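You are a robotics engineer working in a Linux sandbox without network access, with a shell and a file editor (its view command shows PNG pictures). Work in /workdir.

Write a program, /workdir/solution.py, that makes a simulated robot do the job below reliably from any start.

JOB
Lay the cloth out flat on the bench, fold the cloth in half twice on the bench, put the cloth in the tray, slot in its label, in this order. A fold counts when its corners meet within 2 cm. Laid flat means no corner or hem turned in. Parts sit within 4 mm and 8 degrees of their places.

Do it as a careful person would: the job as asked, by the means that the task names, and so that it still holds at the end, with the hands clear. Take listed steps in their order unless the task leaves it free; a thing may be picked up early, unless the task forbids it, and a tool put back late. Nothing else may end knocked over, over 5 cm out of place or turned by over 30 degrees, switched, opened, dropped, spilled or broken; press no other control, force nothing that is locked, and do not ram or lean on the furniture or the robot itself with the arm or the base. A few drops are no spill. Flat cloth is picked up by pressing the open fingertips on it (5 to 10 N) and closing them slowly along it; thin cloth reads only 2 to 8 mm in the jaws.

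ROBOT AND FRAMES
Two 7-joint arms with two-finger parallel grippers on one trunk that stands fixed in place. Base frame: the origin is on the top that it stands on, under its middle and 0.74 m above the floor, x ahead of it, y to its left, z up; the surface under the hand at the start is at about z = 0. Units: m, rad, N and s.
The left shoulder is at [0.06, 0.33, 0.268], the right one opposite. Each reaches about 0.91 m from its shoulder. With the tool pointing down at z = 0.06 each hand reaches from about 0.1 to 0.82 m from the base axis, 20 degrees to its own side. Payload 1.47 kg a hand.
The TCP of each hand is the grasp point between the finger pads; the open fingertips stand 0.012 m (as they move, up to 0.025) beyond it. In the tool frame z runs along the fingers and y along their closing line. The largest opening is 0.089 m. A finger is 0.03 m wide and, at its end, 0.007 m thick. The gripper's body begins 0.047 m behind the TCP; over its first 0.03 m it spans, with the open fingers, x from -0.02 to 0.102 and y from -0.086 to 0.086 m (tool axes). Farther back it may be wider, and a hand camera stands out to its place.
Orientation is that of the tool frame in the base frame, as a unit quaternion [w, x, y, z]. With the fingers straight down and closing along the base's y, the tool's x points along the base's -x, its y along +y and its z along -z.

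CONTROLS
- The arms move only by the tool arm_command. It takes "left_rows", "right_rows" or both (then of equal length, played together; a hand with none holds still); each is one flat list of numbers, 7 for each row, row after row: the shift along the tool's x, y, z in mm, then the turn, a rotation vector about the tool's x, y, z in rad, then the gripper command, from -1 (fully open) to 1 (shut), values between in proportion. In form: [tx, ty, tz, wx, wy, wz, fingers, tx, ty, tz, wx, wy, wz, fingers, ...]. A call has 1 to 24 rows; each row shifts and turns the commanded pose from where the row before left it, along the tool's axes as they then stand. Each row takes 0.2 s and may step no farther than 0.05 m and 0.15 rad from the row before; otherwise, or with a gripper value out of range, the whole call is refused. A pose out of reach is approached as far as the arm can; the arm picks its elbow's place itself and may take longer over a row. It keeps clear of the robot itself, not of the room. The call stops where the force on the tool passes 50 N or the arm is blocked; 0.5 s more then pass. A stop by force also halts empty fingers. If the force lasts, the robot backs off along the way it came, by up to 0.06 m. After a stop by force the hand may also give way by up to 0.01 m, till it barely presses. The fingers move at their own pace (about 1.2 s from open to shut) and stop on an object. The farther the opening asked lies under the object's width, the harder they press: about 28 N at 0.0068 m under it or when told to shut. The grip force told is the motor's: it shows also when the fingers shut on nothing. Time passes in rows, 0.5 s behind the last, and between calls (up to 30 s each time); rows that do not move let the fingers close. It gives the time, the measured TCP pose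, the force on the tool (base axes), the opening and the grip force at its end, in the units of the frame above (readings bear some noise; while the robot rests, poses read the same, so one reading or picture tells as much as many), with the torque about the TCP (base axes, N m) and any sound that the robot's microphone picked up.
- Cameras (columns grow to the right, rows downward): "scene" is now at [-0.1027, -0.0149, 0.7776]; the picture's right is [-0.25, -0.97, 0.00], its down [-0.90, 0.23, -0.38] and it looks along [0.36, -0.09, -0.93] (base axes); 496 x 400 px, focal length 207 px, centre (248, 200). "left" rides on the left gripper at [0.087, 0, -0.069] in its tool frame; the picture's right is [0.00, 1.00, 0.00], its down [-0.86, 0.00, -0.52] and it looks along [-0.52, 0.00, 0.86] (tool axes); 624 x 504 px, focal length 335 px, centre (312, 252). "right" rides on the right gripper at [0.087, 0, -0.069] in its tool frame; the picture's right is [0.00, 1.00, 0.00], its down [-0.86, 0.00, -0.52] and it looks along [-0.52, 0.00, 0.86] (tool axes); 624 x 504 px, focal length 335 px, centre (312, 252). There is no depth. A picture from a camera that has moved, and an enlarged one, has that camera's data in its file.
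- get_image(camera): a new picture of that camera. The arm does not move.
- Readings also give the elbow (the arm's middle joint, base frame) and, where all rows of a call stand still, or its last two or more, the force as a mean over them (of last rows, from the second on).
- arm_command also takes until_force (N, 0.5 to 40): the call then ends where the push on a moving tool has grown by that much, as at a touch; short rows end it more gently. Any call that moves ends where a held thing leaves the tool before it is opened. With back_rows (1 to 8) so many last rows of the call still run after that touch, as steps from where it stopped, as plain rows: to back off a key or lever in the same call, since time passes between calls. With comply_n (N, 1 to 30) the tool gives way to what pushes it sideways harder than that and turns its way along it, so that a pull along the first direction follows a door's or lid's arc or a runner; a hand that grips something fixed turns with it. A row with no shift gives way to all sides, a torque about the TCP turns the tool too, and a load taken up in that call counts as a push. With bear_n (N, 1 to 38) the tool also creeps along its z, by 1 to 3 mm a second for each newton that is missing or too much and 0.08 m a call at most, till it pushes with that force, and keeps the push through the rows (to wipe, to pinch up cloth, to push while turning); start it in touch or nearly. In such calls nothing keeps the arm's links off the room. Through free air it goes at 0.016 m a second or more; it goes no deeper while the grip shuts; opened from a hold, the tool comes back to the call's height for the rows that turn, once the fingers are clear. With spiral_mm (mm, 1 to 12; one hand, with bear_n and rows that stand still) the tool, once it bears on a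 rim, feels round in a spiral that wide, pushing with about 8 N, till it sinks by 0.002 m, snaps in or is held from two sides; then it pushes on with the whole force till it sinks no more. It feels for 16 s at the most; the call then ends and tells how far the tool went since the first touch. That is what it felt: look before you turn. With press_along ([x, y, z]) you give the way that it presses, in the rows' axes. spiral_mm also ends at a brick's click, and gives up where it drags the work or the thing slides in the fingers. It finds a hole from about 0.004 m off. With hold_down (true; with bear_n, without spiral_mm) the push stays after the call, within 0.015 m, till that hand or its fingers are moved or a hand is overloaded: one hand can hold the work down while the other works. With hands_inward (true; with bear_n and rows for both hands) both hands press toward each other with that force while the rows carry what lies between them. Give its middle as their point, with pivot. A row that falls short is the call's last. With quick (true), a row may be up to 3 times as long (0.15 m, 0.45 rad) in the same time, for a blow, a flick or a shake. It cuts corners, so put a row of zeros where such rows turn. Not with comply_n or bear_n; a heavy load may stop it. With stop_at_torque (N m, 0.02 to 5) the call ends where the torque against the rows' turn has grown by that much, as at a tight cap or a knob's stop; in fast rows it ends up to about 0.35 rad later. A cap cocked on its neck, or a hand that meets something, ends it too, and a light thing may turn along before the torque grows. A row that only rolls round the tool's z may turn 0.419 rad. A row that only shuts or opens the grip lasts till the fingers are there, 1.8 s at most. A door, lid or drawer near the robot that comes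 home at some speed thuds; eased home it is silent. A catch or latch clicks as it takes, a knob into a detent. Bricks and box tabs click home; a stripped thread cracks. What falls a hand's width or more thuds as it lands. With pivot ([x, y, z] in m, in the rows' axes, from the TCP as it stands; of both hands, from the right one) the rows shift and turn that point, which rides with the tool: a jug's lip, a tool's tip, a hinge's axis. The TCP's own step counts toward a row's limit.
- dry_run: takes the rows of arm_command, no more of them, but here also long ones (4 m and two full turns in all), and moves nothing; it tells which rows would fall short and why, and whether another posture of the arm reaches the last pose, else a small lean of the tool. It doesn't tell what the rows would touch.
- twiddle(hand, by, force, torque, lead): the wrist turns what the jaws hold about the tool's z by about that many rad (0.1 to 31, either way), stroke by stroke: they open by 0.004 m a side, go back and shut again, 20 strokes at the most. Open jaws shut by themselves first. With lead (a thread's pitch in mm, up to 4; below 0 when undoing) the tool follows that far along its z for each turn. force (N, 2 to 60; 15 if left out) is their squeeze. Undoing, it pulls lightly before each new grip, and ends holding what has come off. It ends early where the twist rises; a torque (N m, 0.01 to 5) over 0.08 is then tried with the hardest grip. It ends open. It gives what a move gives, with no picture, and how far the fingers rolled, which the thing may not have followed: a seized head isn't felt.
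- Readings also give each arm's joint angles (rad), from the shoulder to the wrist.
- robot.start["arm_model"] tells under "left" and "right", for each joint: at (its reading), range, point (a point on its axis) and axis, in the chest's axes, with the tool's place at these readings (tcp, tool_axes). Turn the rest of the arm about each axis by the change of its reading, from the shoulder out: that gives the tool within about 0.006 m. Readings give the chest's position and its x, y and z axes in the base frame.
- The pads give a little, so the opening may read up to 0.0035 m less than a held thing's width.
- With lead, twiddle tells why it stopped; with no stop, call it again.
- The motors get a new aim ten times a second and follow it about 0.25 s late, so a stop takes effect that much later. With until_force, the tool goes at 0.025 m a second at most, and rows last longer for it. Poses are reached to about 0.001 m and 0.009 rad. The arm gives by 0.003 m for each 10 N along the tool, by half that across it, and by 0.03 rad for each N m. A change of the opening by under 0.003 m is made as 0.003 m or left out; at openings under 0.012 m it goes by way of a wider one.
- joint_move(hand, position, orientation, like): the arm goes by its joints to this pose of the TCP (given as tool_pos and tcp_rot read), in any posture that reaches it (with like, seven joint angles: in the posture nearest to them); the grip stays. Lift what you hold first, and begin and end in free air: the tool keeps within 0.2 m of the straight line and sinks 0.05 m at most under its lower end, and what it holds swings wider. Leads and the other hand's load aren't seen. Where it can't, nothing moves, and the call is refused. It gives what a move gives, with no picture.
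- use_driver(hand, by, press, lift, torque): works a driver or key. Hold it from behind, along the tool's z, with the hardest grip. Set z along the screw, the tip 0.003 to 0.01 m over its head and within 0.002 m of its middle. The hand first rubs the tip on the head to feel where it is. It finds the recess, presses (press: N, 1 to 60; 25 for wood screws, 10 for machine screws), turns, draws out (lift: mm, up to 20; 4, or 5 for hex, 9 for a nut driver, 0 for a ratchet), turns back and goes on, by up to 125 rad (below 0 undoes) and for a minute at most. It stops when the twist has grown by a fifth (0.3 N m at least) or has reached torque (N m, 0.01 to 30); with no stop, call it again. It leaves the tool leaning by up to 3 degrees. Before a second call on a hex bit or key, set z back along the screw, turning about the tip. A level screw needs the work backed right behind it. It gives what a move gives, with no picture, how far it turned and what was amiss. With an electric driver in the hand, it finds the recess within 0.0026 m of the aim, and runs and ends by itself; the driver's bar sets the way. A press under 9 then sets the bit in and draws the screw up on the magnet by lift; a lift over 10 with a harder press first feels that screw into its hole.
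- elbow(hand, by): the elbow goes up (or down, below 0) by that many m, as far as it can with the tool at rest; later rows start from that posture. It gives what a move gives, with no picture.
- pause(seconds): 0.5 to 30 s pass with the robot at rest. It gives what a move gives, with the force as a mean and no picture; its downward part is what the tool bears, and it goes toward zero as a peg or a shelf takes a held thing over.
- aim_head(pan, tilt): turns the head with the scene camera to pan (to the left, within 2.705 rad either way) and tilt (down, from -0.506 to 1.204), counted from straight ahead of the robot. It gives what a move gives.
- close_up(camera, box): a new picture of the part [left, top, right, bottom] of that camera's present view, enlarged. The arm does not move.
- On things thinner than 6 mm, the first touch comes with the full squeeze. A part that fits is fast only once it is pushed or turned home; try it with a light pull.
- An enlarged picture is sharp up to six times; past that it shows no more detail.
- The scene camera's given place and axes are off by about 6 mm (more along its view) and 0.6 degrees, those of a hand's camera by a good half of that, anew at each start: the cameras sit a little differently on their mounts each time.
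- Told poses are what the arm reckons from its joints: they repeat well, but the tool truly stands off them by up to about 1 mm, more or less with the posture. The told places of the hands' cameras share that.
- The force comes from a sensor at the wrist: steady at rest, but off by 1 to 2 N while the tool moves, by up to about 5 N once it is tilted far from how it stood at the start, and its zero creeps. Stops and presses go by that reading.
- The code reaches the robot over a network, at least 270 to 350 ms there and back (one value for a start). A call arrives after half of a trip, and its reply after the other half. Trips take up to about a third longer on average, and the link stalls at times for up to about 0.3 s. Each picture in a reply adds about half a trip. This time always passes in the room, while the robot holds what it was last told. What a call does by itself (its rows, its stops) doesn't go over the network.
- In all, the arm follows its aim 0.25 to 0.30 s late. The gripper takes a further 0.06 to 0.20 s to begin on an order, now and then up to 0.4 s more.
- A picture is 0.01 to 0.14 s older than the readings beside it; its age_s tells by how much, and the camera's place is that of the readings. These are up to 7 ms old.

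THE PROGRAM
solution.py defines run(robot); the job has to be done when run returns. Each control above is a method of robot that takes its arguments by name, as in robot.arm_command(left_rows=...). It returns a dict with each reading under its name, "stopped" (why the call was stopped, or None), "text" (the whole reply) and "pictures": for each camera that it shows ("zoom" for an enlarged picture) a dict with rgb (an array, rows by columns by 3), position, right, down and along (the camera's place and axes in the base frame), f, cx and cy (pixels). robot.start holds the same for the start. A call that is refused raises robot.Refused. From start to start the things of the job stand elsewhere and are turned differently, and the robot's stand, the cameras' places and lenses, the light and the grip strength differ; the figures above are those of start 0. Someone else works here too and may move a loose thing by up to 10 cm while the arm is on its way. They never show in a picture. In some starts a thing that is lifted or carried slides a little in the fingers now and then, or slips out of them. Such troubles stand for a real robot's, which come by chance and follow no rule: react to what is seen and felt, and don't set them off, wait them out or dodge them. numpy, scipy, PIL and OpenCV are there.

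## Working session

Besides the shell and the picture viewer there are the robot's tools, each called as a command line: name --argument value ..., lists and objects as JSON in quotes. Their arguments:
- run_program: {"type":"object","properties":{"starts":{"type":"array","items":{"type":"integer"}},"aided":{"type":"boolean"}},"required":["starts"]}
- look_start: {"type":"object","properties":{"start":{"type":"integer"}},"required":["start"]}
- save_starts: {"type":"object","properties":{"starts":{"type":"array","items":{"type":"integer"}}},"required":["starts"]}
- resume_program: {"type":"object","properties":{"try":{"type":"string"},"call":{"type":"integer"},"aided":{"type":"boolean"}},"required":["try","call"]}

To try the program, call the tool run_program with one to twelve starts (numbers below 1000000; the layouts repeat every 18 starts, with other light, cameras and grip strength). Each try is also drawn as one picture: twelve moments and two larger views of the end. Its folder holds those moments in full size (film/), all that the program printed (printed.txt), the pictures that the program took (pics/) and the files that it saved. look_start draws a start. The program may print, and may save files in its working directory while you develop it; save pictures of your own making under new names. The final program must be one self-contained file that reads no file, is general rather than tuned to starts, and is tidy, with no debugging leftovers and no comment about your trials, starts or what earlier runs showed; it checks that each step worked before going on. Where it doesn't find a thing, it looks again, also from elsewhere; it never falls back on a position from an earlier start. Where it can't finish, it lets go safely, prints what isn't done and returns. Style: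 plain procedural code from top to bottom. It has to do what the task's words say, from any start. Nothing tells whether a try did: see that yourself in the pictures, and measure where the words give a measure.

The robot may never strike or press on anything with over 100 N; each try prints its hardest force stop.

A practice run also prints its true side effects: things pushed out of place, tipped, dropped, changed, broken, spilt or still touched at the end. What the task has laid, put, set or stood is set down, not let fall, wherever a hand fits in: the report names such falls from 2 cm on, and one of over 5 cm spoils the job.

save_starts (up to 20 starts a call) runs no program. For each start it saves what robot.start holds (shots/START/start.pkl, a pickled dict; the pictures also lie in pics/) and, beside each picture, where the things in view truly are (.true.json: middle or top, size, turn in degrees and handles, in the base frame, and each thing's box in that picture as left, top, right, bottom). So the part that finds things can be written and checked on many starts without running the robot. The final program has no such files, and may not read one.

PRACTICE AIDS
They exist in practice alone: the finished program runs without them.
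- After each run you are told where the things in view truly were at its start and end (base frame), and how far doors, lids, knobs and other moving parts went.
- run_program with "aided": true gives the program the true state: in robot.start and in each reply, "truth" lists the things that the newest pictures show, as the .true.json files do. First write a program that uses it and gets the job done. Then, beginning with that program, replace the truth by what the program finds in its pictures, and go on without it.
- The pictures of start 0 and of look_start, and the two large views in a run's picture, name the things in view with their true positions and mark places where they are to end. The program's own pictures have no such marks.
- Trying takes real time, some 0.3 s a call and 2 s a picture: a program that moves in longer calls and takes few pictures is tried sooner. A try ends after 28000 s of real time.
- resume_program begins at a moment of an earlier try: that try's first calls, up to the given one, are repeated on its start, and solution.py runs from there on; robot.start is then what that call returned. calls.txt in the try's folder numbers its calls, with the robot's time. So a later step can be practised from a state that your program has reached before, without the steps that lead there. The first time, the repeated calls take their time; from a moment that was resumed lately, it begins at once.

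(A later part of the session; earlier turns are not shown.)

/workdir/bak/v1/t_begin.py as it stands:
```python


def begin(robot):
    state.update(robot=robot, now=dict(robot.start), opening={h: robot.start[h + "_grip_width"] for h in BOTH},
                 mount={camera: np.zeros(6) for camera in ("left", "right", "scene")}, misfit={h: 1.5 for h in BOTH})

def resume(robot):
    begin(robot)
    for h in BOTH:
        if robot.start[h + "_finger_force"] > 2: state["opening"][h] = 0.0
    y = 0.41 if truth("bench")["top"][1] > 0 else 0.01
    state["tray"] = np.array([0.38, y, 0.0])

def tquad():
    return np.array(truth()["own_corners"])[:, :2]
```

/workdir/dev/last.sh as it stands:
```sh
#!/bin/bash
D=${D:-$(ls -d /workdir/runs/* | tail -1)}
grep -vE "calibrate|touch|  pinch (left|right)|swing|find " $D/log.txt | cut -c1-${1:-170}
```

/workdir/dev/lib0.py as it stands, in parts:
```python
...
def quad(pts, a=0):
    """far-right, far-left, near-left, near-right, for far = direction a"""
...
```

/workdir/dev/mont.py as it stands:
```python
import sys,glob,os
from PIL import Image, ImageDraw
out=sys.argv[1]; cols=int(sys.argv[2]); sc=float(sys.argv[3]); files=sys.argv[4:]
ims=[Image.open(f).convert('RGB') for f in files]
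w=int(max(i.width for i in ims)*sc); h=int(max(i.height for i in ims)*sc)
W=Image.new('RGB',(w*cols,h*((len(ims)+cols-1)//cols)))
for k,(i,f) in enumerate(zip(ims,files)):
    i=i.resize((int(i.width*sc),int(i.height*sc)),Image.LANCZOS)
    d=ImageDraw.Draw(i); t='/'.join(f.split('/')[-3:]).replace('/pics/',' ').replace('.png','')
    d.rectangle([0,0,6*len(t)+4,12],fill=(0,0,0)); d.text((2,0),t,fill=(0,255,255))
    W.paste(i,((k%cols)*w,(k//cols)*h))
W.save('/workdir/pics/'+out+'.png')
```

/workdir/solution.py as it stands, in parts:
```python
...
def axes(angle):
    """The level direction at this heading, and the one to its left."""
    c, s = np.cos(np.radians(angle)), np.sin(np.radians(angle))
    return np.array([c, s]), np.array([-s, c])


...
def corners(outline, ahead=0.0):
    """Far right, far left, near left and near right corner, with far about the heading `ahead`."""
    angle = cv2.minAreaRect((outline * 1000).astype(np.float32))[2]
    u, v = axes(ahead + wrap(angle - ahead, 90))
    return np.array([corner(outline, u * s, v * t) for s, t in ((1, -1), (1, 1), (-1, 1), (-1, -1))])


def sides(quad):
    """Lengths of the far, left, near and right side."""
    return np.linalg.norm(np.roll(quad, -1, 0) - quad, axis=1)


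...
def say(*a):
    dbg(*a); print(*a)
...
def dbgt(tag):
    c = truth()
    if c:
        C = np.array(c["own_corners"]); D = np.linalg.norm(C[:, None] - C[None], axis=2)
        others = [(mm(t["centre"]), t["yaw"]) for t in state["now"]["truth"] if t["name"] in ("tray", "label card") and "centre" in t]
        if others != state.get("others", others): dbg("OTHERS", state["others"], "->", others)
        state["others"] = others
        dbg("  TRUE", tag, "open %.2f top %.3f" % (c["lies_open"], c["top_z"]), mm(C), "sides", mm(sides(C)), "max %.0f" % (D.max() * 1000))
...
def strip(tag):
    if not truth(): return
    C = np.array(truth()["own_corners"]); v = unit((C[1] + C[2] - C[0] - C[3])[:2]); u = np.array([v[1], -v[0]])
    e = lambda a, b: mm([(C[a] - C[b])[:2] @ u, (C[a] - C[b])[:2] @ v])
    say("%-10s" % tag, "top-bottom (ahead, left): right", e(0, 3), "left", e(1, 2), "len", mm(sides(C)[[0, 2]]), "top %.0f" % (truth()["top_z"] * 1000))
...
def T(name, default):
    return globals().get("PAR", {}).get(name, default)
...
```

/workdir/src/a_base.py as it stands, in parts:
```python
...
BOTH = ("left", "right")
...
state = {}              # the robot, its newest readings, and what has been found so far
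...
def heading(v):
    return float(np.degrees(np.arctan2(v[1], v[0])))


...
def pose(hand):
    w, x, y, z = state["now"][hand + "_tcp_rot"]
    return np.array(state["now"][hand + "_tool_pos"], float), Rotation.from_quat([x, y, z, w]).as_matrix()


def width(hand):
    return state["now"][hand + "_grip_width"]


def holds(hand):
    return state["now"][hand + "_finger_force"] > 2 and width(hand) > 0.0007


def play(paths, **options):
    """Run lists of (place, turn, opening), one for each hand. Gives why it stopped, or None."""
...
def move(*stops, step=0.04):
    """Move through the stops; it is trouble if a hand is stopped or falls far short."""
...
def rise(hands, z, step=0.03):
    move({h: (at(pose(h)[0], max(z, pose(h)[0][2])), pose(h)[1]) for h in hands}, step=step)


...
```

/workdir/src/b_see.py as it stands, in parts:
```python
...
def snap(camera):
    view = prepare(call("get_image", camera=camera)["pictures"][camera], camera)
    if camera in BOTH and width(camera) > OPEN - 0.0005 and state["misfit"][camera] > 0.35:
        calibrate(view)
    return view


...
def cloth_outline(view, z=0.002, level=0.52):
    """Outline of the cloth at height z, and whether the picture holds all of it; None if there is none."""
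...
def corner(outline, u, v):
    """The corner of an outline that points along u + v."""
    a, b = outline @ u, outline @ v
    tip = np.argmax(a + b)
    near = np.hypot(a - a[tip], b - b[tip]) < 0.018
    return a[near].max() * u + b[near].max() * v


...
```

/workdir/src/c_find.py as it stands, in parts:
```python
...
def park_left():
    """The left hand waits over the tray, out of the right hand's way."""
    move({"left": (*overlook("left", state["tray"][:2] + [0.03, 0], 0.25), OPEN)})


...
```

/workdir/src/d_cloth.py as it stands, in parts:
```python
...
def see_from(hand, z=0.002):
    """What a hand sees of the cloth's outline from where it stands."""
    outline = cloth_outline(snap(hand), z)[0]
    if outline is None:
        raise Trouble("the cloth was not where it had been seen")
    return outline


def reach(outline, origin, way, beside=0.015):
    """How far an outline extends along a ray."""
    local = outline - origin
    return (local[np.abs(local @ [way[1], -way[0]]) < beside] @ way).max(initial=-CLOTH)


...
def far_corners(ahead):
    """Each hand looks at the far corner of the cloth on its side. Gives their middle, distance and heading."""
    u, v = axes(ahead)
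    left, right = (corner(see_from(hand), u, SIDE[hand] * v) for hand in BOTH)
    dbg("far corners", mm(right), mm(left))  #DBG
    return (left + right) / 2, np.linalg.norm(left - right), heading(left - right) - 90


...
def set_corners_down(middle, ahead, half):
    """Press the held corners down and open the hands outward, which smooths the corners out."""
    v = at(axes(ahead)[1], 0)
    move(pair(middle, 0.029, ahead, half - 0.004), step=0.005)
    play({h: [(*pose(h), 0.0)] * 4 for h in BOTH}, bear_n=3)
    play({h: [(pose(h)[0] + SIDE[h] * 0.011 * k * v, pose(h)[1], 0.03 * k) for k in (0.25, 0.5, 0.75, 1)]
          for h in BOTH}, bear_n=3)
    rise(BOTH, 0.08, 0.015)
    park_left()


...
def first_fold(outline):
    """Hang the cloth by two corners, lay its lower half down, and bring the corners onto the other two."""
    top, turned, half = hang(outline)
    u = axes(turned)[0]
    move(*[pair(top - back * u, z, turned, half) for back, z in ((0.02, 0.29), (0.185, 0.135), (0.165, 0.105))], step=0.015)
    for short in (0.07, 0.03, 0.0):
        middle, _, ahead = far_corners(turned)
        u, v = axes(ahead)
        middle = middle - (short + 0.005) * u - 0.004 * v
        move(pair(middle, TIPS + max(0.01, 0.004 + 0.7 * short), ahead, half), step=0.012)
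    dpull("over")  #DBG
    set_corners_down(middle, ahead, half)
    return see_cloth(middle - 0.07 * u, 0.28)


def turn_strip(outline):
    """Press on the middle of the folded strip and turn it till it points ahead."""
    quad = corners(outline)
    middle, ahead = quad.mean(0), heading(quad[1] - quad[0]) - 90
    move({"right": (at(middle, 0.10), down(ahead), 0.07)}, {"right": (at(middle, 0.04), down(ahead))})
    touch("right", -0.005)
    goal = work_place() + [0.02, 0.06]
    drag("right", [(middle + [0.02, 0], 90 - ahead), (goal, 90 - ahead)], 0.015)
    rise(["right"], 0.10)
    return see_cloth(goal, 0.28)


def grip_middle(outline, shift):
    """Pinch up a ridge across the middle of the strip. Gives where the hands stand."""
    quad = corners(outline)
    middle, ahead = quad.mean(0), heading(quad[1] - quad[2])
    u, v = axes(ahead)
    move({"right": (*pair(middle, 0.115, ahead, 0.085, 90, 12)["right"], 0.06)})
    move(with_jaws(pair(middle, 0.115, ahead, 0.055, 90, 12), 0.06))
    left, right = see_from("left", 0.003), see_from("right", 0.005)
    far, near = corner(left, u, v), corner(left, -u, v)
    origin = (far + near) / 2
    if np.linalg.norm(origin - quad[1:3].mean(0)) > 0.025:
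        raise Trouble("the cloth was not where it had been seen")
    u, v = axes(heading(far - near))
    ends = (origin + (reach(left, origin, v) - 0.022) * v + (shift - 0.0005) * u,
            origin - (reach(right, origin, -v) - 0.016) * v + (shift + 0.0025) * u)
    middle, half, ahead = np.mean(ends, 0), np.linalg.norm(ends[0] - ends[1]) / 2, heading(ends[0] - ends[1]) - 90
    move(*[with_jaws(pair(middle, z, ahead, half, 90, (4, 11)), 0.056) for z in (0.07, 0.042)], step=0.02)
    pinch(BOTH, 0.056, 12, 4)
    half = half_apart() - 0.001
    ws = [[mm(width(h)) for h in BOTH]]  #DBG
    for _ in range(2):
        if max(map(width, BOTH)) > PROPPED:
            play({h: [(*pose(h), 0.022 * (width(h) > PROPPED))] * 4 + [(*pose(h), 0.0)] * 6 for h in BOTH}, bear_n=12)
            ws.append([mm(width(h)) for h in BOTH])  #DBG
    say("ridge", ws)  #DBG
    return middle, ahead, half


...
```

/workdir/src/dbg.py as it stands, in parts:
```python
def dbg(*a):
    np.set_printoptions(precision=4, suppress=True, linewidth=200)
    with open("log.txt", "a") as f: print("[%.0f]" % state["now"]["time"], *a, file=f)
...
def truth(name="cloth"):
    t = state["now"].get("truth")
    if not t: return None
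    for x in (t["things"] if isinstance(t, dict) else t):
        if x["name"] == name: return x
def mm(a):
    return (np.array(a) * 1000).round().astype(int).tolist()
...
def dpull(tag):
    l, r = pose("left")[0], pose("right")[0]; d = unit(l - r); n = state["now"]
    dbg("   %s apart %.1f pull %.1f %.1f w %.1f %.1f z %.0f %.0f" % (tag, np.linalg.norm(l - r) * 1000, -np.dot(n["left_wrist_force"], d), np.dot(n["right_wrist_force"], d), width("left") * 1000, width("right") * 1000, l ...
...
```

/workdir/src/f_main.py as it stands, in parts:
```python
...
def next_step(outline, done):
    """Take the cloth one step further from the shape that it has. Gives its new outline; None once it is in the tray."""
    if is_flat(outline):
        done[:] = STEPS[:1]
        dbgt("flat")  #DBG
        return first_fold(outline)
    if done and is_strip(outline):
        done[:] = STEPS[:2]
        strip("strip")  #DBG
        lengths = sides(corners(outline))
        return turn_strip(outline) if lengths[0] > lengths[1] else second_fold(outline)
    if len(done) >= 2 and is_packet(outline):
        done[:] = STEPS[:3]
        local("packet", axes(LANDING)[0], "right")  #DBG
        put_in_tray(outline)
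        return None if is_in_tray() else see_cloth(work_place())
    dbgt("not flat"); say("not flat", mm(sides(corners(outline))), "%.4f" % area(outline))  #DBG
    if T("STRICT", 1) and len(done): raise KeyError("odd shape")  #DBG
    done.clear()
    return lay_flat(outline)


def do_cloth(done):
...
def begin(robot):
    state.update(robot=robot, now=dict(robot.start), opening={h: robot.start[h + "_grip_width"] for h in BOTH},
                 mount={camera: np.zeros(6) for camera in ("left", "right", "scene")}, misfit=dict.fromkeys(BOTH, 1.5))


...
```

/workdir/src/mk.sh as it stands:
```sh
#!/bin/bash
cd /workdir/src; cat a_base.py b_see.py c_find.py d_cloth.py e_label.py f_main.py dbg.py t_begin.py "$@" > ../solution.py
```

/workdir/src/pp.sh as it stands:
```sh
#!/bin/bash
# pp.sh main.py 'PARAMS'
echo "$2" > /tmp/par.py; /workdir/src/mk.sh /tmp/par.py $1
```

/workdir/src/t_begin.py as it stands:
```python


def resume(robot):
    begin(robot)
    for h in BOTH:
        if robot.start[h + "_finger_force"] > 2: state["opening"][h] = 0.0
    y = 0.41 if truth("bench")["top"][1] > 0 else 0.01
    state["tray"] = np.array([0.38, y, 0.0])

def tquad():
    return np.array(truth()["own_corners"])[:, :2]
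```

```bash
cd /workdir/src; python3 - <<'E'
import re
s=open('d_cloth.py').read()
s=s.replace("""        middle, _, ahead = far_corners(turned)
        u, v = axes(ahead)
        middle = middle - (short + 0.005) * u - 0.004 * v
""","""        middle, _, ahead = far_corners(turned)
        u, v = axes(ahead)
        middle, ahead = middle - (short + T("F1U", 0.004)) * u + T("F1V", 0.0) * v, ahead - T("F1A", 1.7)
""")
s=s.replace("(shift - 0.0005) * u","(shift + T('SL', 0.0)) * u").replace("(shift + 0.0025) * u","(shift + T('SR', 0.001)) * u")
open('d_cloth.py','w').write(s)
s=open('f_main.py').read()
s=s.replace("""dbgt("not flat"); say("not flat\"""","""dbgt("not flat"); (say if done else dbg)("not flat\"""")
s=s.replace("""        strip("strip")  #DBG
        lengths = sides(corners(outline))
""","""        lengths = sides(corners(outline))
        if lengths[0] < lengths[1]: strip("strip")  #DBG
""")
open('f_main.py','w').write(s)
E
cat > t_cloth.py <<'E'

def run(robot):
    begin(robot)
    do_cloth([])
E
./pp.sh t_cloth.py 'PAR=dict()'; grep -n -B2 -A6 "for short in" ../runs/077_start22/solution.py | cut -c1-160
```

```text
479-    dpull("lifted")  #DBG
480-    move(*[pair(top - back * u, z, turned, half) for back, z in ((0.02, 0.29), (0.185, 0.135), (0.165, 0.105))], step=0.015)
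481:    for short in (0.07, 0.03, 0.0):
482-        found = far_corners(found, turned)
483-        ahead = heading(found["left"] - found["right"]) - 90
484-        u, v = axes(ahead)
485-        middle = (found["left"] + found["right"]) / 2 - (short + 0.003) * u - 0.005 * v
486-        move(pair(middle, TIPS + max(0.01, 0.004 + 0.7 * short), ahead, half), step=0.012)
487-    dpull("over")  #DBG
```

run_program --starts '[101,102,104,43]' --aided true

```text
start 101: the program ran to its end; ended at 195 s after 83 calls; force stops 0; side effects: none; picture: runs/171_start101/film.png
truly, at the start (base frame, m): cloth middle [0.179, -0.651, 0.006], its own corners [[0.299, -0.772, 0.003], [0.332, -0.567, 0.005], [0.042, -0.549, 0.001], [0.033, -0.686, 0.001]], 60% lying open; bench top [0.225, -0.22, 0.0], turned 90.0 degrees; tray top [0.38, 0.01, 0.014], turned 90.0 degrees; label card middle [0.55, -0.03, 0.035], turned 90.0 degrees; tray middle [0.38, 0.01, 0.037], turned 90.0 degrees; fabric project board middle [0.42, 0.01, 0.012], turned 90.0 degrees
truly, at the end (base frame, m): cloth middle [0.371, 0.016, 0.018], its own corners [[0.288, -0.041, 0.015], [0.297, -0.046, 0.018], [0.286, -0.045, 0.016], [0.295, -0.041, 0.016]], 26% lying open; bench top [0.225, -0.22, 0.0], turned 90.0 degrees; tray top [0.38, 0.01, 0.014], turned 90.0 degrees; label card middle [0.55, -0.03, 0.035], turned 90.0 degrees; tray middle [0.38, 0.01, 0.037], turned 90.0 degrees; fabric project board middle [0.42, 0.01, 0.012], turned 90.0 degrees
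strip      top-bottom (ahead, left): right [7, -4] left [-7, -2] len [293, 292] top 14
ridge [[4, 4]]
hang     along [9, -4, -5, -1] lat [2, -5, 4, -2] z [3, 2, -4, 1] rot 0 max 16 top 178
packet   along [5, -1, -6, 2] lat [5, -5, 4, -3] z [-1, 3, -1, -1] rot 1 max 12 top 23
scoop 2.4 along [4, 0, -5, 1] lat [5, -5, 4, -3] z [-1, 2, 0, -1] rot 1 max 10 top 22
in tray  along [2, -3, -2, 2] lat [3, -5, 6, -4] z [-1, 2, 0, 0] rot -0 max 11 top 37

start 102: the program ran to its end; ended at 196 s after 86 calls; force stops 0; side effects: none; picture: runs/171_start102/film.png
truly, at the start (base frame, m): cloth middle [0.183, -0.711, 0.006], its own corners [[0.309, -0.827, 0.003], [0.332, -0.62, 0.005], [0.041, -0.617, 0.001], [0.04, -0.755, 0.001]], 60% lying open; bench top [0.225, -0.22, 0.0], turned 90.0 degrees; tray top [0.38, 0.01, 0.014], turned 90.0 degrees; label card middle [0.55, -0.03, 0.035], turned 90.0 degrees; tray middle [0.38, 0.01, 0.037], turned 90.0 degrees; fabric project board middle [0.42, 0.01, 0.012], turned 90.0 degrees
truly, at the end (base frame, m): cloth middle [0.38, 0.02, 0.018], its own corners [[0.297, -0.044, 0.015], [0.318, -0.039, 0.018], [0.305, -0.056, 0.017], [0.306, -0.049, 0.015]], 27% lying open; bench top [0.225, -0.22, 0.0], turned 90.0 degrees; tray top [0.38, 0.01, 0.014], turned 90.0 degrees; label card middle [0.55, -0.03, 0.035], turned 90.0 degrees; tray middle [0.38, 0.01, 0.037], turned 90.0 degrees; fabric project board middle [0.42, 0.01, 0.012], turned 90.0 degrees
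strip      top-bottom (ahead, left): right [5, -3] left [-13, -3] len [292, 292] top 14
ridge [[4, 10], [4, 7], [4, 5]]
hang     along [10, -8, -11, 9] lat [1, -7, 7, 0] z [2, 0, -3, 1] rot 0 max 23 top 179
packet   along [6, -4, -6, 4] lat [7, -10, 3, 0] z [-2, 1, 1, -2] rot 7 max 20 top 22
scoop 3.2 along [3, 4, -7, 1] lat [7, -11, 3, 1] z [-2, 1, 1, -2] rot 8 max 19 top 26
in tray  along [3, 8, -9, -2] lat [10, -11, 1, 0] z [-1, 2, 1, -1] rot 10 max 22 top 39

start 104: the program ran to its end; ended at 195 s after 88 calls; force stops 0; side effects: none; picture: runs/171_start104/film.png
truly, at the start (base frame, m): cloth middle [0.193, -0.7, 0.006], its own corners [[0.328, -0.806, 0.003], [0.333, -0.597, 0.005], [0.043, -0.617, 0.001], [0.054, -0.755, 0.001]], 59% lying open; bench top [0.225, -0.22, 0.0], turned 90.0 degrees; tray top [0.38, 0.01, 0.014], turned 90.0 degrees; label card middle [0.55, -0.03, 0.035], turned 90.0 degrees; tray middle [0.38, 0.01, 0.037], turned 90.0 degrees; fabric project board middle [0.42, 0.01, 0.012], turned 90.0 degrees
truly, at the end (base frame, m): cloth middle [0.374, 0.019, 0.018], its own corners [[0.297, -0.049, 0.015], [0.3, -0.034, 0.018], [0.297, -0.053, 0.019], [0.302, -0.049, 0.016]], 26% lying open; bench top [0.225, -0.22, 0.0], turned 90.0 degrees; tray top [0.38, 0.01, 0.014], turned 90.0 degrees; label card middle [0.55, -0.03, 0.035], turned 90.0 degrees; tray middle [0.38, 0.01, 0.037], turned 90.0 degrees; fabric project board middle [0.42, 0.01, 0.012], turned 90.0 degrees
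strip      top-bottom (ahead, left): right [7, -4] left [-11, -2] len [292, 290] top 15
ridge [[4, 3]]
hang     along [10, -15, -4, 8] lat [-2, 1, 5, -4] z [-1, 8, -5, -1] rot -6 max 27 top 178
packet   along [4, 1, -8, 3] lat [3, -4, 2, -1] z [-2, 1, 1, -2] rot 2 max 13 top 23
scoop 2.7 along [1, 8, -9, 0] lat [3, -3, 2, -1] z [-2, 1, 2, -2] rot 1 max 18 top 29
in tray  along [-3, 12, -7, -3] lat [2, -1, 2, -3] z [-2, 1, 2, -1] rot -1 max 19 top 40

start 43: the program ran to its end; ended at 197 s after 86 calls; force stops 0; side effects: none; picture: runs/171_start43/film.png
truly, at the start (base frame, m): cloth middle [0.292, -0.7, 0.006], its own corners [[0.433, -0.796, 0.003], [0.425, -0.588, 0.005], [0.137, -0.628, 0.001], [0.157, -0.765, 0.001]], 59% lying open; bench top [0.225, -0.22, 0.0], turned 90.0 degrees; tray top [0.38, 0.01, 0.014], turned 90.0 degrees; label card middle [0.55, -0.03, 0.035], turned 90.0 degrees; tray middle [0.38, 0.01, 0.037], turned 90.0 degrees; fabric project board middle [0.42, 0.01, 0.012], turned 90.0 degrees
truly, at the end (base frame, m): cloth middle [0.363, 0.002, 0.018], its own corners [[0.274, -0.044, 0.015], [0.289, -0.043, 0.018], [0.275, -0.058, 0.017], [0.28, -0.051, 0.015]], 27% lying open; bench top [0.225, -0.22, 0.0], turned 90.0 degrees; tray top [0.38, 0.01, 0.014], turned 90.0 degrees; label card middle [0.55, -0.03, 0.035], turned 90.0 degrees; tray middle [0.38, 0.01, 0.037], turned 90.0 degrees; fabric project board middle [0.42, 0.01, 0.012], turned 90.0 degrees
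strip      top-bottom (ahead, left): right [4, -6] left [-11, -1] len [294, 289] top 14
ridge [[4, 3]]
hang     along [10, -10, -6, 6] lat [1, -3, 4, -2] z [0, 6, -5, 0] rot -2 max 22 top 176
packet   along [3, 2, -5, 0] lat [4, -6, 4, -2] z [-2, 1, 1, -2] rot 2 max 11 top 23
scoop 3.2 along [3, 2, -5, 0] lat [4, -6, 4, -3] z [-2, 1, 1, -2] rot 2 max 12 top 27
in tray  along [5, 6, -9, -2] lat [5, -10, 5, 0] z [-1, 2, 1, -1] rot 5 max 21 top 38
```

```bash
cd /workdir; D=runs/171_start102 dev/last.sh 150 | sed -n 1,28p; python3 dev/mont.py m 4 0.6 $(ls runs/171_start102/pics/*.png | sed -n 9,16p)
```

```text
[12] seen [[311, -825], [332, -620], [46, -617], [45, -757]] [206, 286, 140, 274] 0.0479
[12]   TRUE not flat open 0.60 top 0.030 [[309, -827, 3], [332, -620, 5], [41, -617, 1], [40, -755, 1]] sides [208, 291, 138, 278] max 340
[12] not flat [206, 286, 140, 274] 0.0479
[32] seen [[523, -466], [538, -187], [243, -175], [251, -452]] [280, 296, 277, 273] 0.0786
[32]   TRUE flat open 0.96 top 0.009 [[524, -467, 3], [539, -188, 5], [239, -175, 1], [250, -454, 1]] sides [279, 300, 279, 274] max 408
[38] far corners [523, -468] [539, -187]
[46] uneven [0.94 1.32]
[58]    lifted apart 230.9 pull 3.4 3.0 w 2.3 2.3 z 314 316
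[63] far corners [445, -456] [355, -191]
[66] far corners [444, -456] [373, -185]
[69] far corners [442, -455] [379, -180]
[72]    over apart 232.3 pull 4.1 3.6 w 2.3 2.3 z 36 36
[83] seen [[444, -455], [396, -167], [244, -190], [302, -488]] [293, 153, 303, 146] 0.0415
[99] seen [[556, -327], [559, -183], [270, -166], [255, -315]] [144, 289, 149, 302] 0.0410
[99] strip      top-bottom (ahead, left): right [5, -3] left [-13, -3] len [292, 292] top 14
[116] uneven [ 0.23 -0.31]
[134] ridge [[4, 10], [4, 7], [4, 5]]
[137] short left [ 0.4125 -0.1924  0.185 ] [-0.0016  0.0028 -0.0093]
[137] hang     along [10, -8, -11, 9] lat [1, -7, 7, 0] z [2, 0, -3, 1] rot 0 max 23 top 179
[158] seen [[408, -421], [481, -283], [341, -211], [281, -345]] [156, 157, 147, 149] 0.0210
[158] packet   along [6, -4, -6, 4] lat [7, -10, 3, 0] z [-2, 1, 1, -2] rot 7 max 20 top 22
[158] packet [157, 147, 149, 156] 0.0210
[167] packet [158, 147, 149, 156] 0.0217
[174] uneven [0.47]
[175] uneven [0.86]
[177] uneven [0.06]
[179] scoop 3.2 along [3, 4, -7, 1] lat [7, -11, 3, 1] z [-2, 1, 1, -2] rot 8 max 19 top 26
[195] in tray  along [3, 8, -9, -2] lat [10, -11, 1, 0] z [-1, 2, 1, -1] rot 10 max 22 top 39
```

View /workdir/pics/m.png

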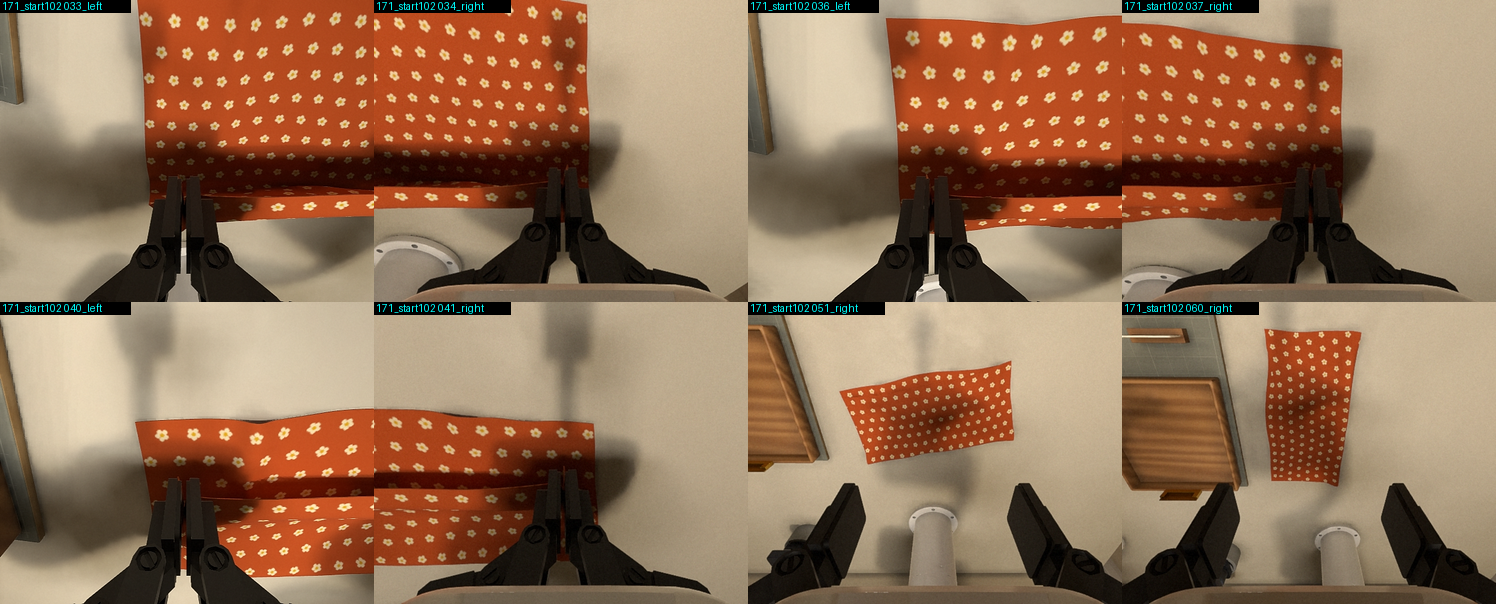

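```bash
cd /workdir/src; python3 - <<'E'
s=open('d_cloth.py').read()
s=s.replace("""    dbg("far corners", mm(right), mm(left))  #DBG
""","""    dbg("far corners", mm(right), mm(left), "hands", mm(pose("right")[0]), mm(pose("left")[0]), "true", truth() and mm(truth()["own_corners"]))  #DBG
""")
s=s.replace("""    dpull("over")  #DBG
""","""    dpull("over")  #DBG
    if T("SEE", 0): far_corners(turned)  #DBG
""")
s=s.replace("""    rise(BOTH, 0.08, 0.015)
    park_left()
""","""    if T("SEE", 0): far_corners(ahead)  #DBG
    rise(BOTH, 0.08, 0.015)
    if T("SEE", 0): far_corners(ahead)  #DBG
    park_left()
""")
open('d_cloth.py','w').write(s)
E
cat > t_f.py <<'E'

def run(robot):
    resume(robot)
    first_fold(cloth_outline(snap("right"))[0])
    strip("strip")
    print("".join(l for l in open("log.txt") if "far corners" in l))
E
./pp.sh t_f.py 'PAR=dict(SEE=1)'; sed -n 10,13p ../runs/171_start102/calls.txt
```

```text
10 29.7 s arm_command
11 31.9 s arm_command
12 32.2 s get_image
13 34.9 s arm_command
```

resume_program --try "171_start102" --call 12 --aided true

```text
start 102: the program crashed; ended at 55 s after 10 calls; force stops 0; side effects: cover cotton is still touched; picture: runs/172_start102/film.png
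truly, at the start (base frame, m): cloth middle [0.183, -0.711, 0.006], its own corners [[0.309, -0.827, 0.003], [0.332, -0.62, 0.005], [0.041, -0.617, 0.001], [0.04, -0.755, 0.001]], 60% lying open; bench top [0.225, -0.22, 0.0], turned 90.0 degrees; tray top [0.38, 0.01, 0.014], turned 90.0 degrees; label card middle [0.55, -0.03, 0.035], turned 90.0 degrees; tray middle [0.38, 0.01, 0.037], turned 90.0 degrees; fabric project board middle [0.42, 0.01, 0.012], turned 90.0 degrees
truly, at the end (base frame, m): cloth middle [0.385, -0.323, 0.001], its own corners [[0.527, -0.453, 0.0], [0.539, -0.203, 0.0], [0.241, -0.174, 0.001], [0.25, -0.454, 0.001]], 94% lying open; bench top [0.225, -0.22, 0.0], turned 90.0 degrees; tray top [0.38, 0.01, 0.014], turned 90.0 degrees; label card middle [0.55, -0.03, 0.035], turned 90.0 degrees; fabric project board middle [0.42, 0.01, 0.012], turned 90.0 degrees; tray middle [0.38, 0.01, 0.037], turned 90.0 degrees
Traceback (most recent call last):
  File "solution.py", line 1143, in run
    first_fold(cloth_outline(snap("right"))[0])
    ~~~~~~~~~~^^^^^^^^^^^^^^^^^^^^^^^^^^^^^^^^^
  File "solution.py", line 670, in first_fold
    top, turned, half = hang(outline)
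                        ~~~~^^^^^^^^^
  File "solution.py", line 622, in hang
    pinch(BOTH, 0.03)
    ~~~~~^^^^^^^^^^^^
  File "solution.py", line 551, in pinch
    raise Trouble("the cloth was not gripped")
<run_path>.Trouble: the cloth was not gripped
```

```bash
cd /workdir; D=runs/172_start102 dev/last.sh 220; cat runs/172_start102/calls.txt | tail -12; python3 dev/mont.py m 3 0.6 $(ls runs/172_start102/pics/*.png | tail -2) $(ls runs/172_start102/film/*.png | tail -1); grep -h -E "STALL|uneven" runs/16[48]*/log.txt runs/171*/log.txt | awk '{$1="";print}' | tr '\n' ';' | cut -c1-1500
```

```text
[38] far corners [523, -468] [540, -184] hands [519, -442, 90] [533, -212, 91] true [[524, -467, 3], [539, -188, 5], [239, -175, 1], [250, -454, 1]]
[47] uneven [0.42 0.93]
11 31.9 s arm_command
12 32.2 s get_image
13 32.7 s get_image
14 35.3 s arm_command
15 38.4 s arm_command
16 38.7 s get_image
17 39.2 s get_image
18 41.6 s arm_command
19 43.6 s arm_command
20 45.6 s arm_command
21 47.0 s arm_command
22 55.0 s arm_command
 uneven [0.55 0.16]; uneven [ 0.53 -0.61]; uneven [ 0.47 -0.66]; uneven [ 0.33 -0.23]; uneven [0.58]; uneven [0.58]; uneven [0.19]; uneven [-0.43 0.23]; uneven [-0.17 -0.45]; uneven [-0.05 -0.25]; uneven [0.82]; uneven [0.55]; uneven [0.82]; uneven [ 0.34 -1.28]; uneven [ 0.2 -0.52]; uneven [ 0.23 -0.5 ]; uneven [ 0.26 -0.36]; uneven [ 0.23 -0.25]; uneven [0.98]; uneven [0.28]; uneven [0.55 0.84]; uneven [ 0.32 -0.79]; uneven [ 0.24 -0.01]; uneven [0.85 0.25]; uneven [ 0.35 -0.31]; uneven [ 0.29 -0.34]; uneven [0.43 0.08]; uneven [0.49 0.12]; uneven [0.4 0.07]; uneven [ 0.16 -0.01]; uneven [ 0.45 -0.8 ]; uneven [ 0.42 -0.75]; uneven [ 0.25 -0.15]; uneven [0.88]; uneven [0.67]; uneven [0.24]; uneven [ 0.2 -0.44]; uneven [ 0.24 -0.38]; uneven [ 0.29 -0.41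]; uneven [ 0.29 -0.25]; uneven [ 0.03 -0.06]; uneven [ 0.31 -0.75]; uneven [ 0.28 -0.24]; uneven [0.18]; uneven [0.94 1.32]; uneven [ 0.23 -0.31]; uneven [0.47]; uneven [0.86]; uneven [0.06]; uneven [0.25 1.11]; uneven [-0.12 -0.44]; uneven [ 0.12 -0.47]; uneven [-0.03 -0.26]; uneven [0.65]; uneven [0.53]; uneven [0.2]; uneven [ 0.29 -0.8 ]; uneven [ 0.22 -0.57]; uneven [ 0.1 -0.66]; uneven [ 0.06 -0.01]; uneven [0.52]; uneven [0.44]; uneven [0.42];
```

View /workdir/pics/m.png

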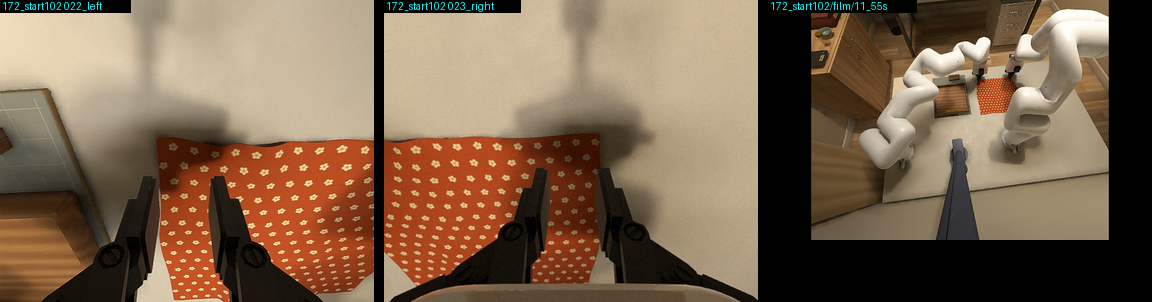

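```bash
cd /workdir/src; cat > t_x.py <<'E'

def run(robot):
    begin(robot)
    print(robot.start["text"])
    state["opening"] = dict(left=0.0, right=0.0)
    snap("left"); snap("right")
    for k in range(2):
        play({h: [(*pose(h), 0.0)] * 3 for h in BOTH}); print([(width(h), state["now"][h + "_finger_force"]) for h in BOTH])
    rise(BOTH, 0.06); print([(width(h), state["now"][h + "_finger_force"]) for h in BOTH]); snap("left"); print(truth())
E
./pp.sh t_x.py 'PAR=dict(SEE=1)'
```

```text
(no output)
```

resume_program --try "172_start102" --call 22 --aided true

```text
start 102: the program ran to its end; ended at 61 s after 6 calls; force stops 0; side effects: cover cotton is still touched; picture: runs/173_start102/film.png
truly, at the start (base frame, m): cloth middle [0.183, -0.711, 0.006], its own corners [[0.309, -0.827, 0.003], [0.332, -0.62, 0.005], [0.041, -0.617, 0.001], [0.04, -0.755, 0.001]], 60% lying open; bench top [0.225, -0.22, 0.0], turned 90.0 degrees; tray top [0.38, 0.01, 0.014], turned 90.0 degrees; label card middle [0.55, -0.03, 0.035], turned 90.0 degrees; tray middle [0.38, 0.01, 0.037], turned 90.0 degrees; fabric project board middle [0.42, 0.01, 0.012], turned 90.0 degrees
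truly, at the end (base frame, m): cloth middle [0.388, -0.322, 0.007], its own corners [[0.526, -0.447, 0.018], [0.538, -0.205, 0.018], [0.244, -0.173, 0.001], [0.252, -0.452, 0.001]], 91% lying open; bench top [0.225, -0.22, 0.0], turned 90.0 degrees; tray top [0.38, 0.01, 0.014], turned 90.0 degrees; label card middle [0.55, -0.03, 0.035], turned 90.0 degrees; fabric project board middle [0.42, 0.01, 0.012], turned 90.0 degrees; tray middle [0.38, 0.01, 0.037], turned 90.0 degrees
time: 55.0
left_tool_pos: [0.5342, -0.2114, 0.0258]
left_tcp_rot: [0.008, 1.0, -0.029, 0.002]
left_wrist_force: [-0.3, -1.9, 6.9]
left_mean force: [-0.17, -1.3, 6.9]
left_moment: [-0.04, 0.09, 0.04]
left_grip_width: 0.0032
left_finger_force: 6.6
left_joint angles: [0.843, 1.213, 0.017, 0.724, -0.009, 1.192, 0.792]
left_elbow: [0.254, 0.1108, 0.322]
right_tool_pos: [0.5211, -0.4435, 0.026]
right_tcp_rot: [0.001, 1.0, -0.029, 0.0]
right_wrist_force: [-1.4, 1.6, 7.7]
right_mean force: [-0.78, 1.48, 7.07]
right_moment: [0.12, 0.04, 0.0]
right_grip_width: 0.0029
right_finger_force: 2.8
right_joint angles: [-0.243, 0.363, 0.002, 2.227, -0.005, 0.552, -0.178]
right_elbow: [0.208, -0.367, 0.5229]
left joints allow a turn about the tool's z of: [4.014, -2.443]
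right joints allow a turn about the tool's z of: [4.014, -3.665]
chest position: [-0.0001, 0.0001, 0.268]
chest axes: [[1.0, 0.0, 0.0003], [0.0, 1.0, -0.0002], [-0.0003, 0.0002, 1.0]]
head pan, tilt: [-0.133, 1.175]
[(0.0032, 5.7), (0.0029, 2.6)]
[(0.0032, 6.7), (0.0029, 2.4)]
[(0.0023, 4.9), (0.0029, 2.7)]
{'name': 'cloth', 'centre': [0.388, -0.322, 0.007], 'corners': [[0.538, -0.205, 0.018], [0.244, -0.173, 0.001], [0.252, -0.452, 0.001], [0.526, -0.447, 0.018]], 'top_z': 0.041, 'own_corners': [[0.526, -0.447, 0.018], [0.538, -0.205, 0.018], [0.244, -0.173, 0.001], [0.252, -0.452, 0.001]], 'lies_open': 0.91}
```

```bash
cd /workdir/src; sed -i 's/_finger_force"\] > 2 and width(hand) > 0.0007/_finger_force"] > 0.8 and width(hand) > 0.0007/' a_base.py; sed -i 's/_finger_force"\] > 2:/_finger_force"] > 0.8:/' t_begin.py; ./pp.sh t_f.py 'PAR=dict(SEE=1)'
```

```text
(no output)
```

resume_program --try "171_start102" --call 12 --aided true

```text
start 102: the program ran to its end; ended at 88 s after 34 calls; force stops 0; side effects: none; picture: runs/174_start102/film.png
truly, at the start (base frame, m): cloth middle [0.183, -0.711, 0.006], its own corners [[0.309, -0.827, 0.003], [0.332, -0.62, 0.005], [0.041, -0.617, 0.001], [0.04, -0.755, 0.001]], 60% lying open; bench top [0.225, -0.22, 0.0], turned 90.0 degrees; tray top [0.38, 0.01, 0.014], turned 90.0 degrees; label card middle [0.55, -0.03, 0.035], turned 90.0 degrees; tray middle [0.38, 0.01, 0.037], turned 90.0 degrees; fabric project board middle [0.42, 0.01, 0.012], turned 90.0 degrees
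truly, at the end (base frame, m): cloth middle [0.347, -0.328, 0.002], its own corners [[0.442, -0.458, 0.002], [0.389, -0.173, 0.002], [0.401, -0.17, 0.002], [0.435, -0.46, 0.001]], 51% lying open; bench top [0.225, -0.22, 0.0], turned 90.0 degrees; tray top [0.38, 0.01, 0.014], turned 90.0 degrees; label card middle [0.55, -0.03, 0.035], turned 90.0 degrees; tray middle [0.38, 0.01, 0.037], turned 90.0 degrees; fabric project board middle [0.42, 0.01, 0.012], turned 90.0 degrees
strip      top-bottom (ahead, left): right [7, 1] left [-12, -1] len [290, 292] top 14
[38] far corners [523, -468] [541, -185] hands [520, -442, 90] [533, -211, 92] true [[524, -467, 3], [539, -188, 5], [239, -175, 1], [250, -454, 1]]
[64] far corners [441, -460] [360, -189] hands [338, -472, 105] [269, -251, 107] true [[347, -473, 68], [272, -247, 70], [374, -187, 2], [440, -460, 1]]
[67] far corners [441, -459] [377, -183] hands [360, -459, 79] [299, -233, 79] true [[368, -459, 41], [302, -229, 42], [375, -186, 2], [439, -460, 1]]
[70] far corners [437, -458] [385, -176] hands [399, -443, 52] [352, -215, 52] true [[408, -446, 15], [355, -210, 14], [385, -180, 2], [434, -459, 1]]
[73] far corners [433, -422] [400, -166] hands [425, -434, 36] [389, -202, 35] true [[433, -439, 1], [390, -192, 2], [402, -172, 2], [432, -458, 1]]
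[78] far corners [437, -457] [401, -168] hands [428, -443, 27] [389, -193, 27] true [[437, -465, 1], [389, -172, 1], [401, -170, 1], [434, -462, 0]]
[82] far corners [440, -460] [403, -168] hands [428, -442, 79] [388, -191, 77] true [[442, -458, 2], [389, -173, 2], [401, -170, 2], [435, -460, 1]]
```

```bash
cd /workdir/src; python3 - <<'E'
s=open('d_cloth.py').read()
s=s.replace("""        middle, ahead = middle - (short + T("F1U", 0.004)) * u + T("F1V", 0.0) * v, ahead - T("F1A", 1.7)
""","""        middle, ahead = middle - (short + T("F1U", 0.005)) * u + T("F1V", -0.005) * v, ahead - T("F1A", 0.0)
""")
s=s.replace("""[(middle + [0.02, 0], 90 - ahead), (goal, 90 - ahead)]""","""[(middle + [0.02, 0], -90 - ahead), (goal, -90 - ahead)]""")
s=s.replace("""    middle, ahead = quad.mean(0), heading(quad[1] - quad[2])
    u, v = axes(ahead)
    move({"right": (*pair""","""    middle, ahead = quad.mean(0), heading(quad[0] - quad[3])
    u, v = axes(ahead)
    move({"right": (*pair""")
s=s.replace("""    left, right = see_from("left", 0.003), see_from("right", 0.005)
    far, near = corner(left, u, v), corner(left, -u, v)
    origin = (far + near) / 2
    if np.linalg.norm(origin - quad[1:3].mean(0)) > 0.025:""","""    left, right = see_from("left", 0.005), see_from("right", 0.003)
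    far, near = corner(right, u, -v), corner(right, -u, -v)
    origin = (far + near) / 2
    if np.linalg.norm(origin - quad[::3].mean(0)) > 0.025:""")
s=s.replace("""(reach(left, origin, v) - 0.022) * v + (shift + T('SL', 0.0)) * u""","""(reach(left, origin, v) - 0.016) * v + (shift + T('SL', -0.0025)) * u""")
s=s.replace("""(reach(right, origin, -v) - 0.016) * v + (shift + T('SR', 0.001)) * u""","""(reach(right, origin, -v) - 0.022) * v + (shift + T('SR', 0.0005)) * u""")
open('d_cloth.py','w').write(s)
E
./pp.sh t_cloth.py 'PAR=dict()'
```

```text
(no output)
```

run_program --starts '[101,102,104,43]' --aided true

```text
start 101: the program crashed; ended at 168 s after 68 calls; force stops 0; side effects: none; picture: runs/175_start101/film.png
truly, at the start (base frame, m): cloth middle [0.179, -0.651, 0.006], its own corners [[0.299, -0.772, 0.003], [0.332, -0.567, 0.005], [0.042, -0.549, 0.001], [0.033, -0.686, 0.001]], 60% lying open; bench top [0.225, -0.22, 0.0], turned 90.0 degrees; tray top [0.38, 0.01, 0.014], turned 90.0 degrees; label card middle [0.55, -0.03, 0.035], turned 90.0 degrees; tray middle [0.38, 0.01, 0.037], turned 90.0 degrees; fabric project board middle [0.42, 0.01, 0.012], turned 90.0 degrees
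truly, at the end (base frame, m): cloth middle [0.378, -0.314, 0.005], its own corners [[0.41, -0.41, 0.001], [0.418, -0.397, 0.001], [0.432, -0.408, 0.001], [0.404, -0.403, 0.001]], 27% lying open; bench top [0.225, -0.22, 0.0], turned 90.0 degrees; tray top [0.38, 0.01, 0.014], turned 90.0 degrees; label card middle [0.55, -0.03, 0.035], turned 90.0 degrees; tray middle [0.38, 0.01, 0.037], turned 90.0 degrees; fabric project board middle [0.42, 0.01, 0.012], turned 90.0 degrees
strip      top-bottom (ahead, left): right [4, -8] left [-4, -5] len [282, 280] top 13
ridge [[4, 7], [4, 7], [4, 4]]
hang     along [-3, 8, -2, -3] lat [6, -2, -14, 10] z [-5, 8, 2, -4] rot 17 max 26 top 177
not flat [134, 153, 152, 176] 0.0226
Traceback (most recent call last):
  File "solution.py", line 1143, in run
    do_cloth([])
    ~~~~~~~~^^^^
  File "solution.py", line 1002, in do_cloth
    outline = next_step(outline, done)
  File "solution.py", line 993, in next_step
    if T("STRICT", 1) and len(done): raise KeyError("odd shape")  #DBG
                                     ^^^^^^^^^^^^^^^^^^^^^^^^^^^
KeyError: 'odd shape'

start 102: the program ran to its end; ended at 194 s after 88 calls; force stops 0; side effects: none; picture: runs/175_start102/film.png
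truly, at the start (base frame, m): cloth middle [0.183, -0.711, 0.006], its own corners [[0.309, -0.827, 0.003], [0.332, -0.62, 0.005], [0.041, -0.617, 0.001], [0.04, -0.755, 0.001]], 60% lying open; bench top [0.225, -0.22, 0.0], turned 90.0 degrees; tray top [0.38, 0.01, 0.014], turned 90.0 degrees; label card middle [0.55, -0.03, 0.035], turned 90.0 degrees; tray middle [0.38, 0.01, 0.037], turned 90.0 degrees; fabric project board middle [0.42, 0.01, 0.012], turned 90.0 degrees
truly, at the end (base frame, m): cloth middle [0.372, 0.009, 0.018], its own corners [[0.449, -0.056, 0.017], [0.433, -0.061, 0.015], [0.438, -0.072, 0.016], [0.44, -0.068, 0.018]], 27% lying open; bench top [0.225, -0.22, 0.0], turned 90.0 degrees; tray top [0.38, 0.01, 0.014], turned 90.0 degrees; label card middle [0.55, -0.03, 0.035], turned 90.0 degrees; tray middle [0.38, 0.01, 0.037], turned 90.0 degrees; fabric project board middle [0.42, 0.01, 0.012], turned 90.0 degrees
strip      top-bottom (ahead, left): right [4, -8] left [-2, -5] len [284, 280] top 13
ridge [[4, 4]]
hang     along [-1, 0, 0, 0] lat [-5, 0, 8, -3] z [2, 2, -8, 4] rot -8 max 17 top 177
packet   along [-5, 5, -2, 2] lat [-4, 5, 3, -4] z [0, 0, 0, 0] rot -8 max 14 top 25
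scoop 2.0 along [-2, 4, -3, 1] lat [-3, 4, 2, -3] z [2, -1, -1, 1] rot -6 max 10 top 28
in tray  along [8, 3, -8, -4] lat [-9, 7, 2, 0] z [1, -2, -1, 1] rot -9 max 19 top 38

start 104: the program ran to its end; ended at 248 s after 108 calls; force stops 0; side effects: none; picture: runs/175_start104/film.png
truly, at the start (base frame, m): cloth middle [0.193, -0.7, 0.006], its own corners [[0.328, -0.806, 0.003], [0.333, -0.597, 0.005], [0.043, -0.617, 0.001], [0.054, -0.755, 0.001]], 59% lying open; bench top [0.225, -0.22, 0.0], turned 90.0 degrees; tray top [0.38, 0.01, 0.014], turned 90.0 degrees; label card middle [0.55, -0.03, 0.035], turned 90.0 degrees; tray middle [0.38, 0.01, 0.037], turned 90.0 degrees; fabric project board middle [0.42, 0.01, 0.012], turned 90.0 degrees
truly, at the end (base frame, m): cloth middle [0.374, 0.008, 0.017], its own corners [[0.448, -0.055, 0.017], [0.437, -0.059, 0.015], [0.436, -0.079, 0.015], [0.434, -0.074, 0.018]], 28% lying open; bench top [0.225, -0.22, 0.0], turned 90.0 degrees; tray top [0.38, 0.01, 0.014], turned 90.0 degrees; label card middle [0.55, -0.03, 0.035], turned 90.0 degrees; tray middle [0.38, 0.01, 0.037], turned 90.0 degrees; fabric project board middle [0.42, 0.01, 0.012], turned 90.0 degrees
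strip      top-bottom (ahead, left): right [5, -8] left [-5, -3] len [288, 283] top 14
ridge [[8, 8], [8, 8], [3, 8]]
ridge [[4, 8], [4, 8], [4, 3]]
hang     along [-6, 8, 2, -4] lat [2, 1, -7, 4] z [2, 1, -6, 2] rot 5 max 14 top 177
packet   along [-1, 8, -8, 0] lat [-1, 1, -2, 1] z [1, -1, -1, 0] rot 0 max 16 top 20
scoop 2.0 along [3, 7, -8, -2] lat [-1, 1, -1, 1] z [1, -1, -1, 1] rot 0 max 16 top 24
in tray  along [12, 8, -12, -7] lat [-9, 2, 3, 5] z [1, -1, -1, 2] rot -4 max 27 top 34

start 43: the program ran to its end; ended at 201 s after 87 calls; force stops 0; side effects: none; picture: runs/175_start43/film.png
truly, at the start (base frame, m): cloth middle [0.292, -0.7, 0.006], its own corners [[0.433, -0.796, 0.003], [0.425, -0.588, 0.005], [0.137, -0.628, 0.001], [0.157, -0.765, 0.001]], 59% lying open; bench top [0.225, -0.22, 0.0], turned 90.0 degrees; tray top [0.38, 0.01, 0.014], turned 90.0 degrees; label card middle [0.55, -0.03, 0.035], turned 90.0 degrees; tray middle [0.38, 0.01, 0.037], turned 90.0 degrees; fabric project board middle [0.42, 0.01, 0.012], turned 90.0 degrees
truly, at the end (base frame, m): cloth middle [0.379, 0.008, 0.019], its own corners [[0.453, -0.057, 0.017], [0.444, -0.058, 0.015], [0.44, -0.08, 0.015], [0.432, -0.075, 0.017]], 27% lying open; bench top [0.225, -0.22, 0.0], turned 90.0 degrees; tray top [0.38, 0.01, 0.014], turned 90.0 degrees; label card middle [0.55, -0.03, 0.035], turned 90.0 degrees; tray middle [0.38, 0.01, 0.037], turned 90.0 degrees; fabric project board middle [0.42, 0.01, 0.012], turned 90.0 degrees
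strip      top-bottom (ahead, left): right [6, -7] left [-4, -5] len [286, 284] top 14
ridge [[3, 10], [3, 3]]
hang     along [-2, 1, 2, -1] lat [-2, 3, -5, 3] z [0, 5, -4, 0] rot 2 max 12 top 179
packet   along [-4, 11, -5, -2] lat [-1, -2, -2, 5] z [1, -1, -1, 0] rot 4 max 16 top 35
scoop 2.0 along [-2, 10, -5, -3] lat [0, -3, -3, 5] z [0, 0, 0, 0] rot 5 max 16 top 23
in tray  along [10, 9, -12, -7] lat [-11, -2, 2, 10] z [1, -1, -1, 1] rot -1 max 28 top 38
```

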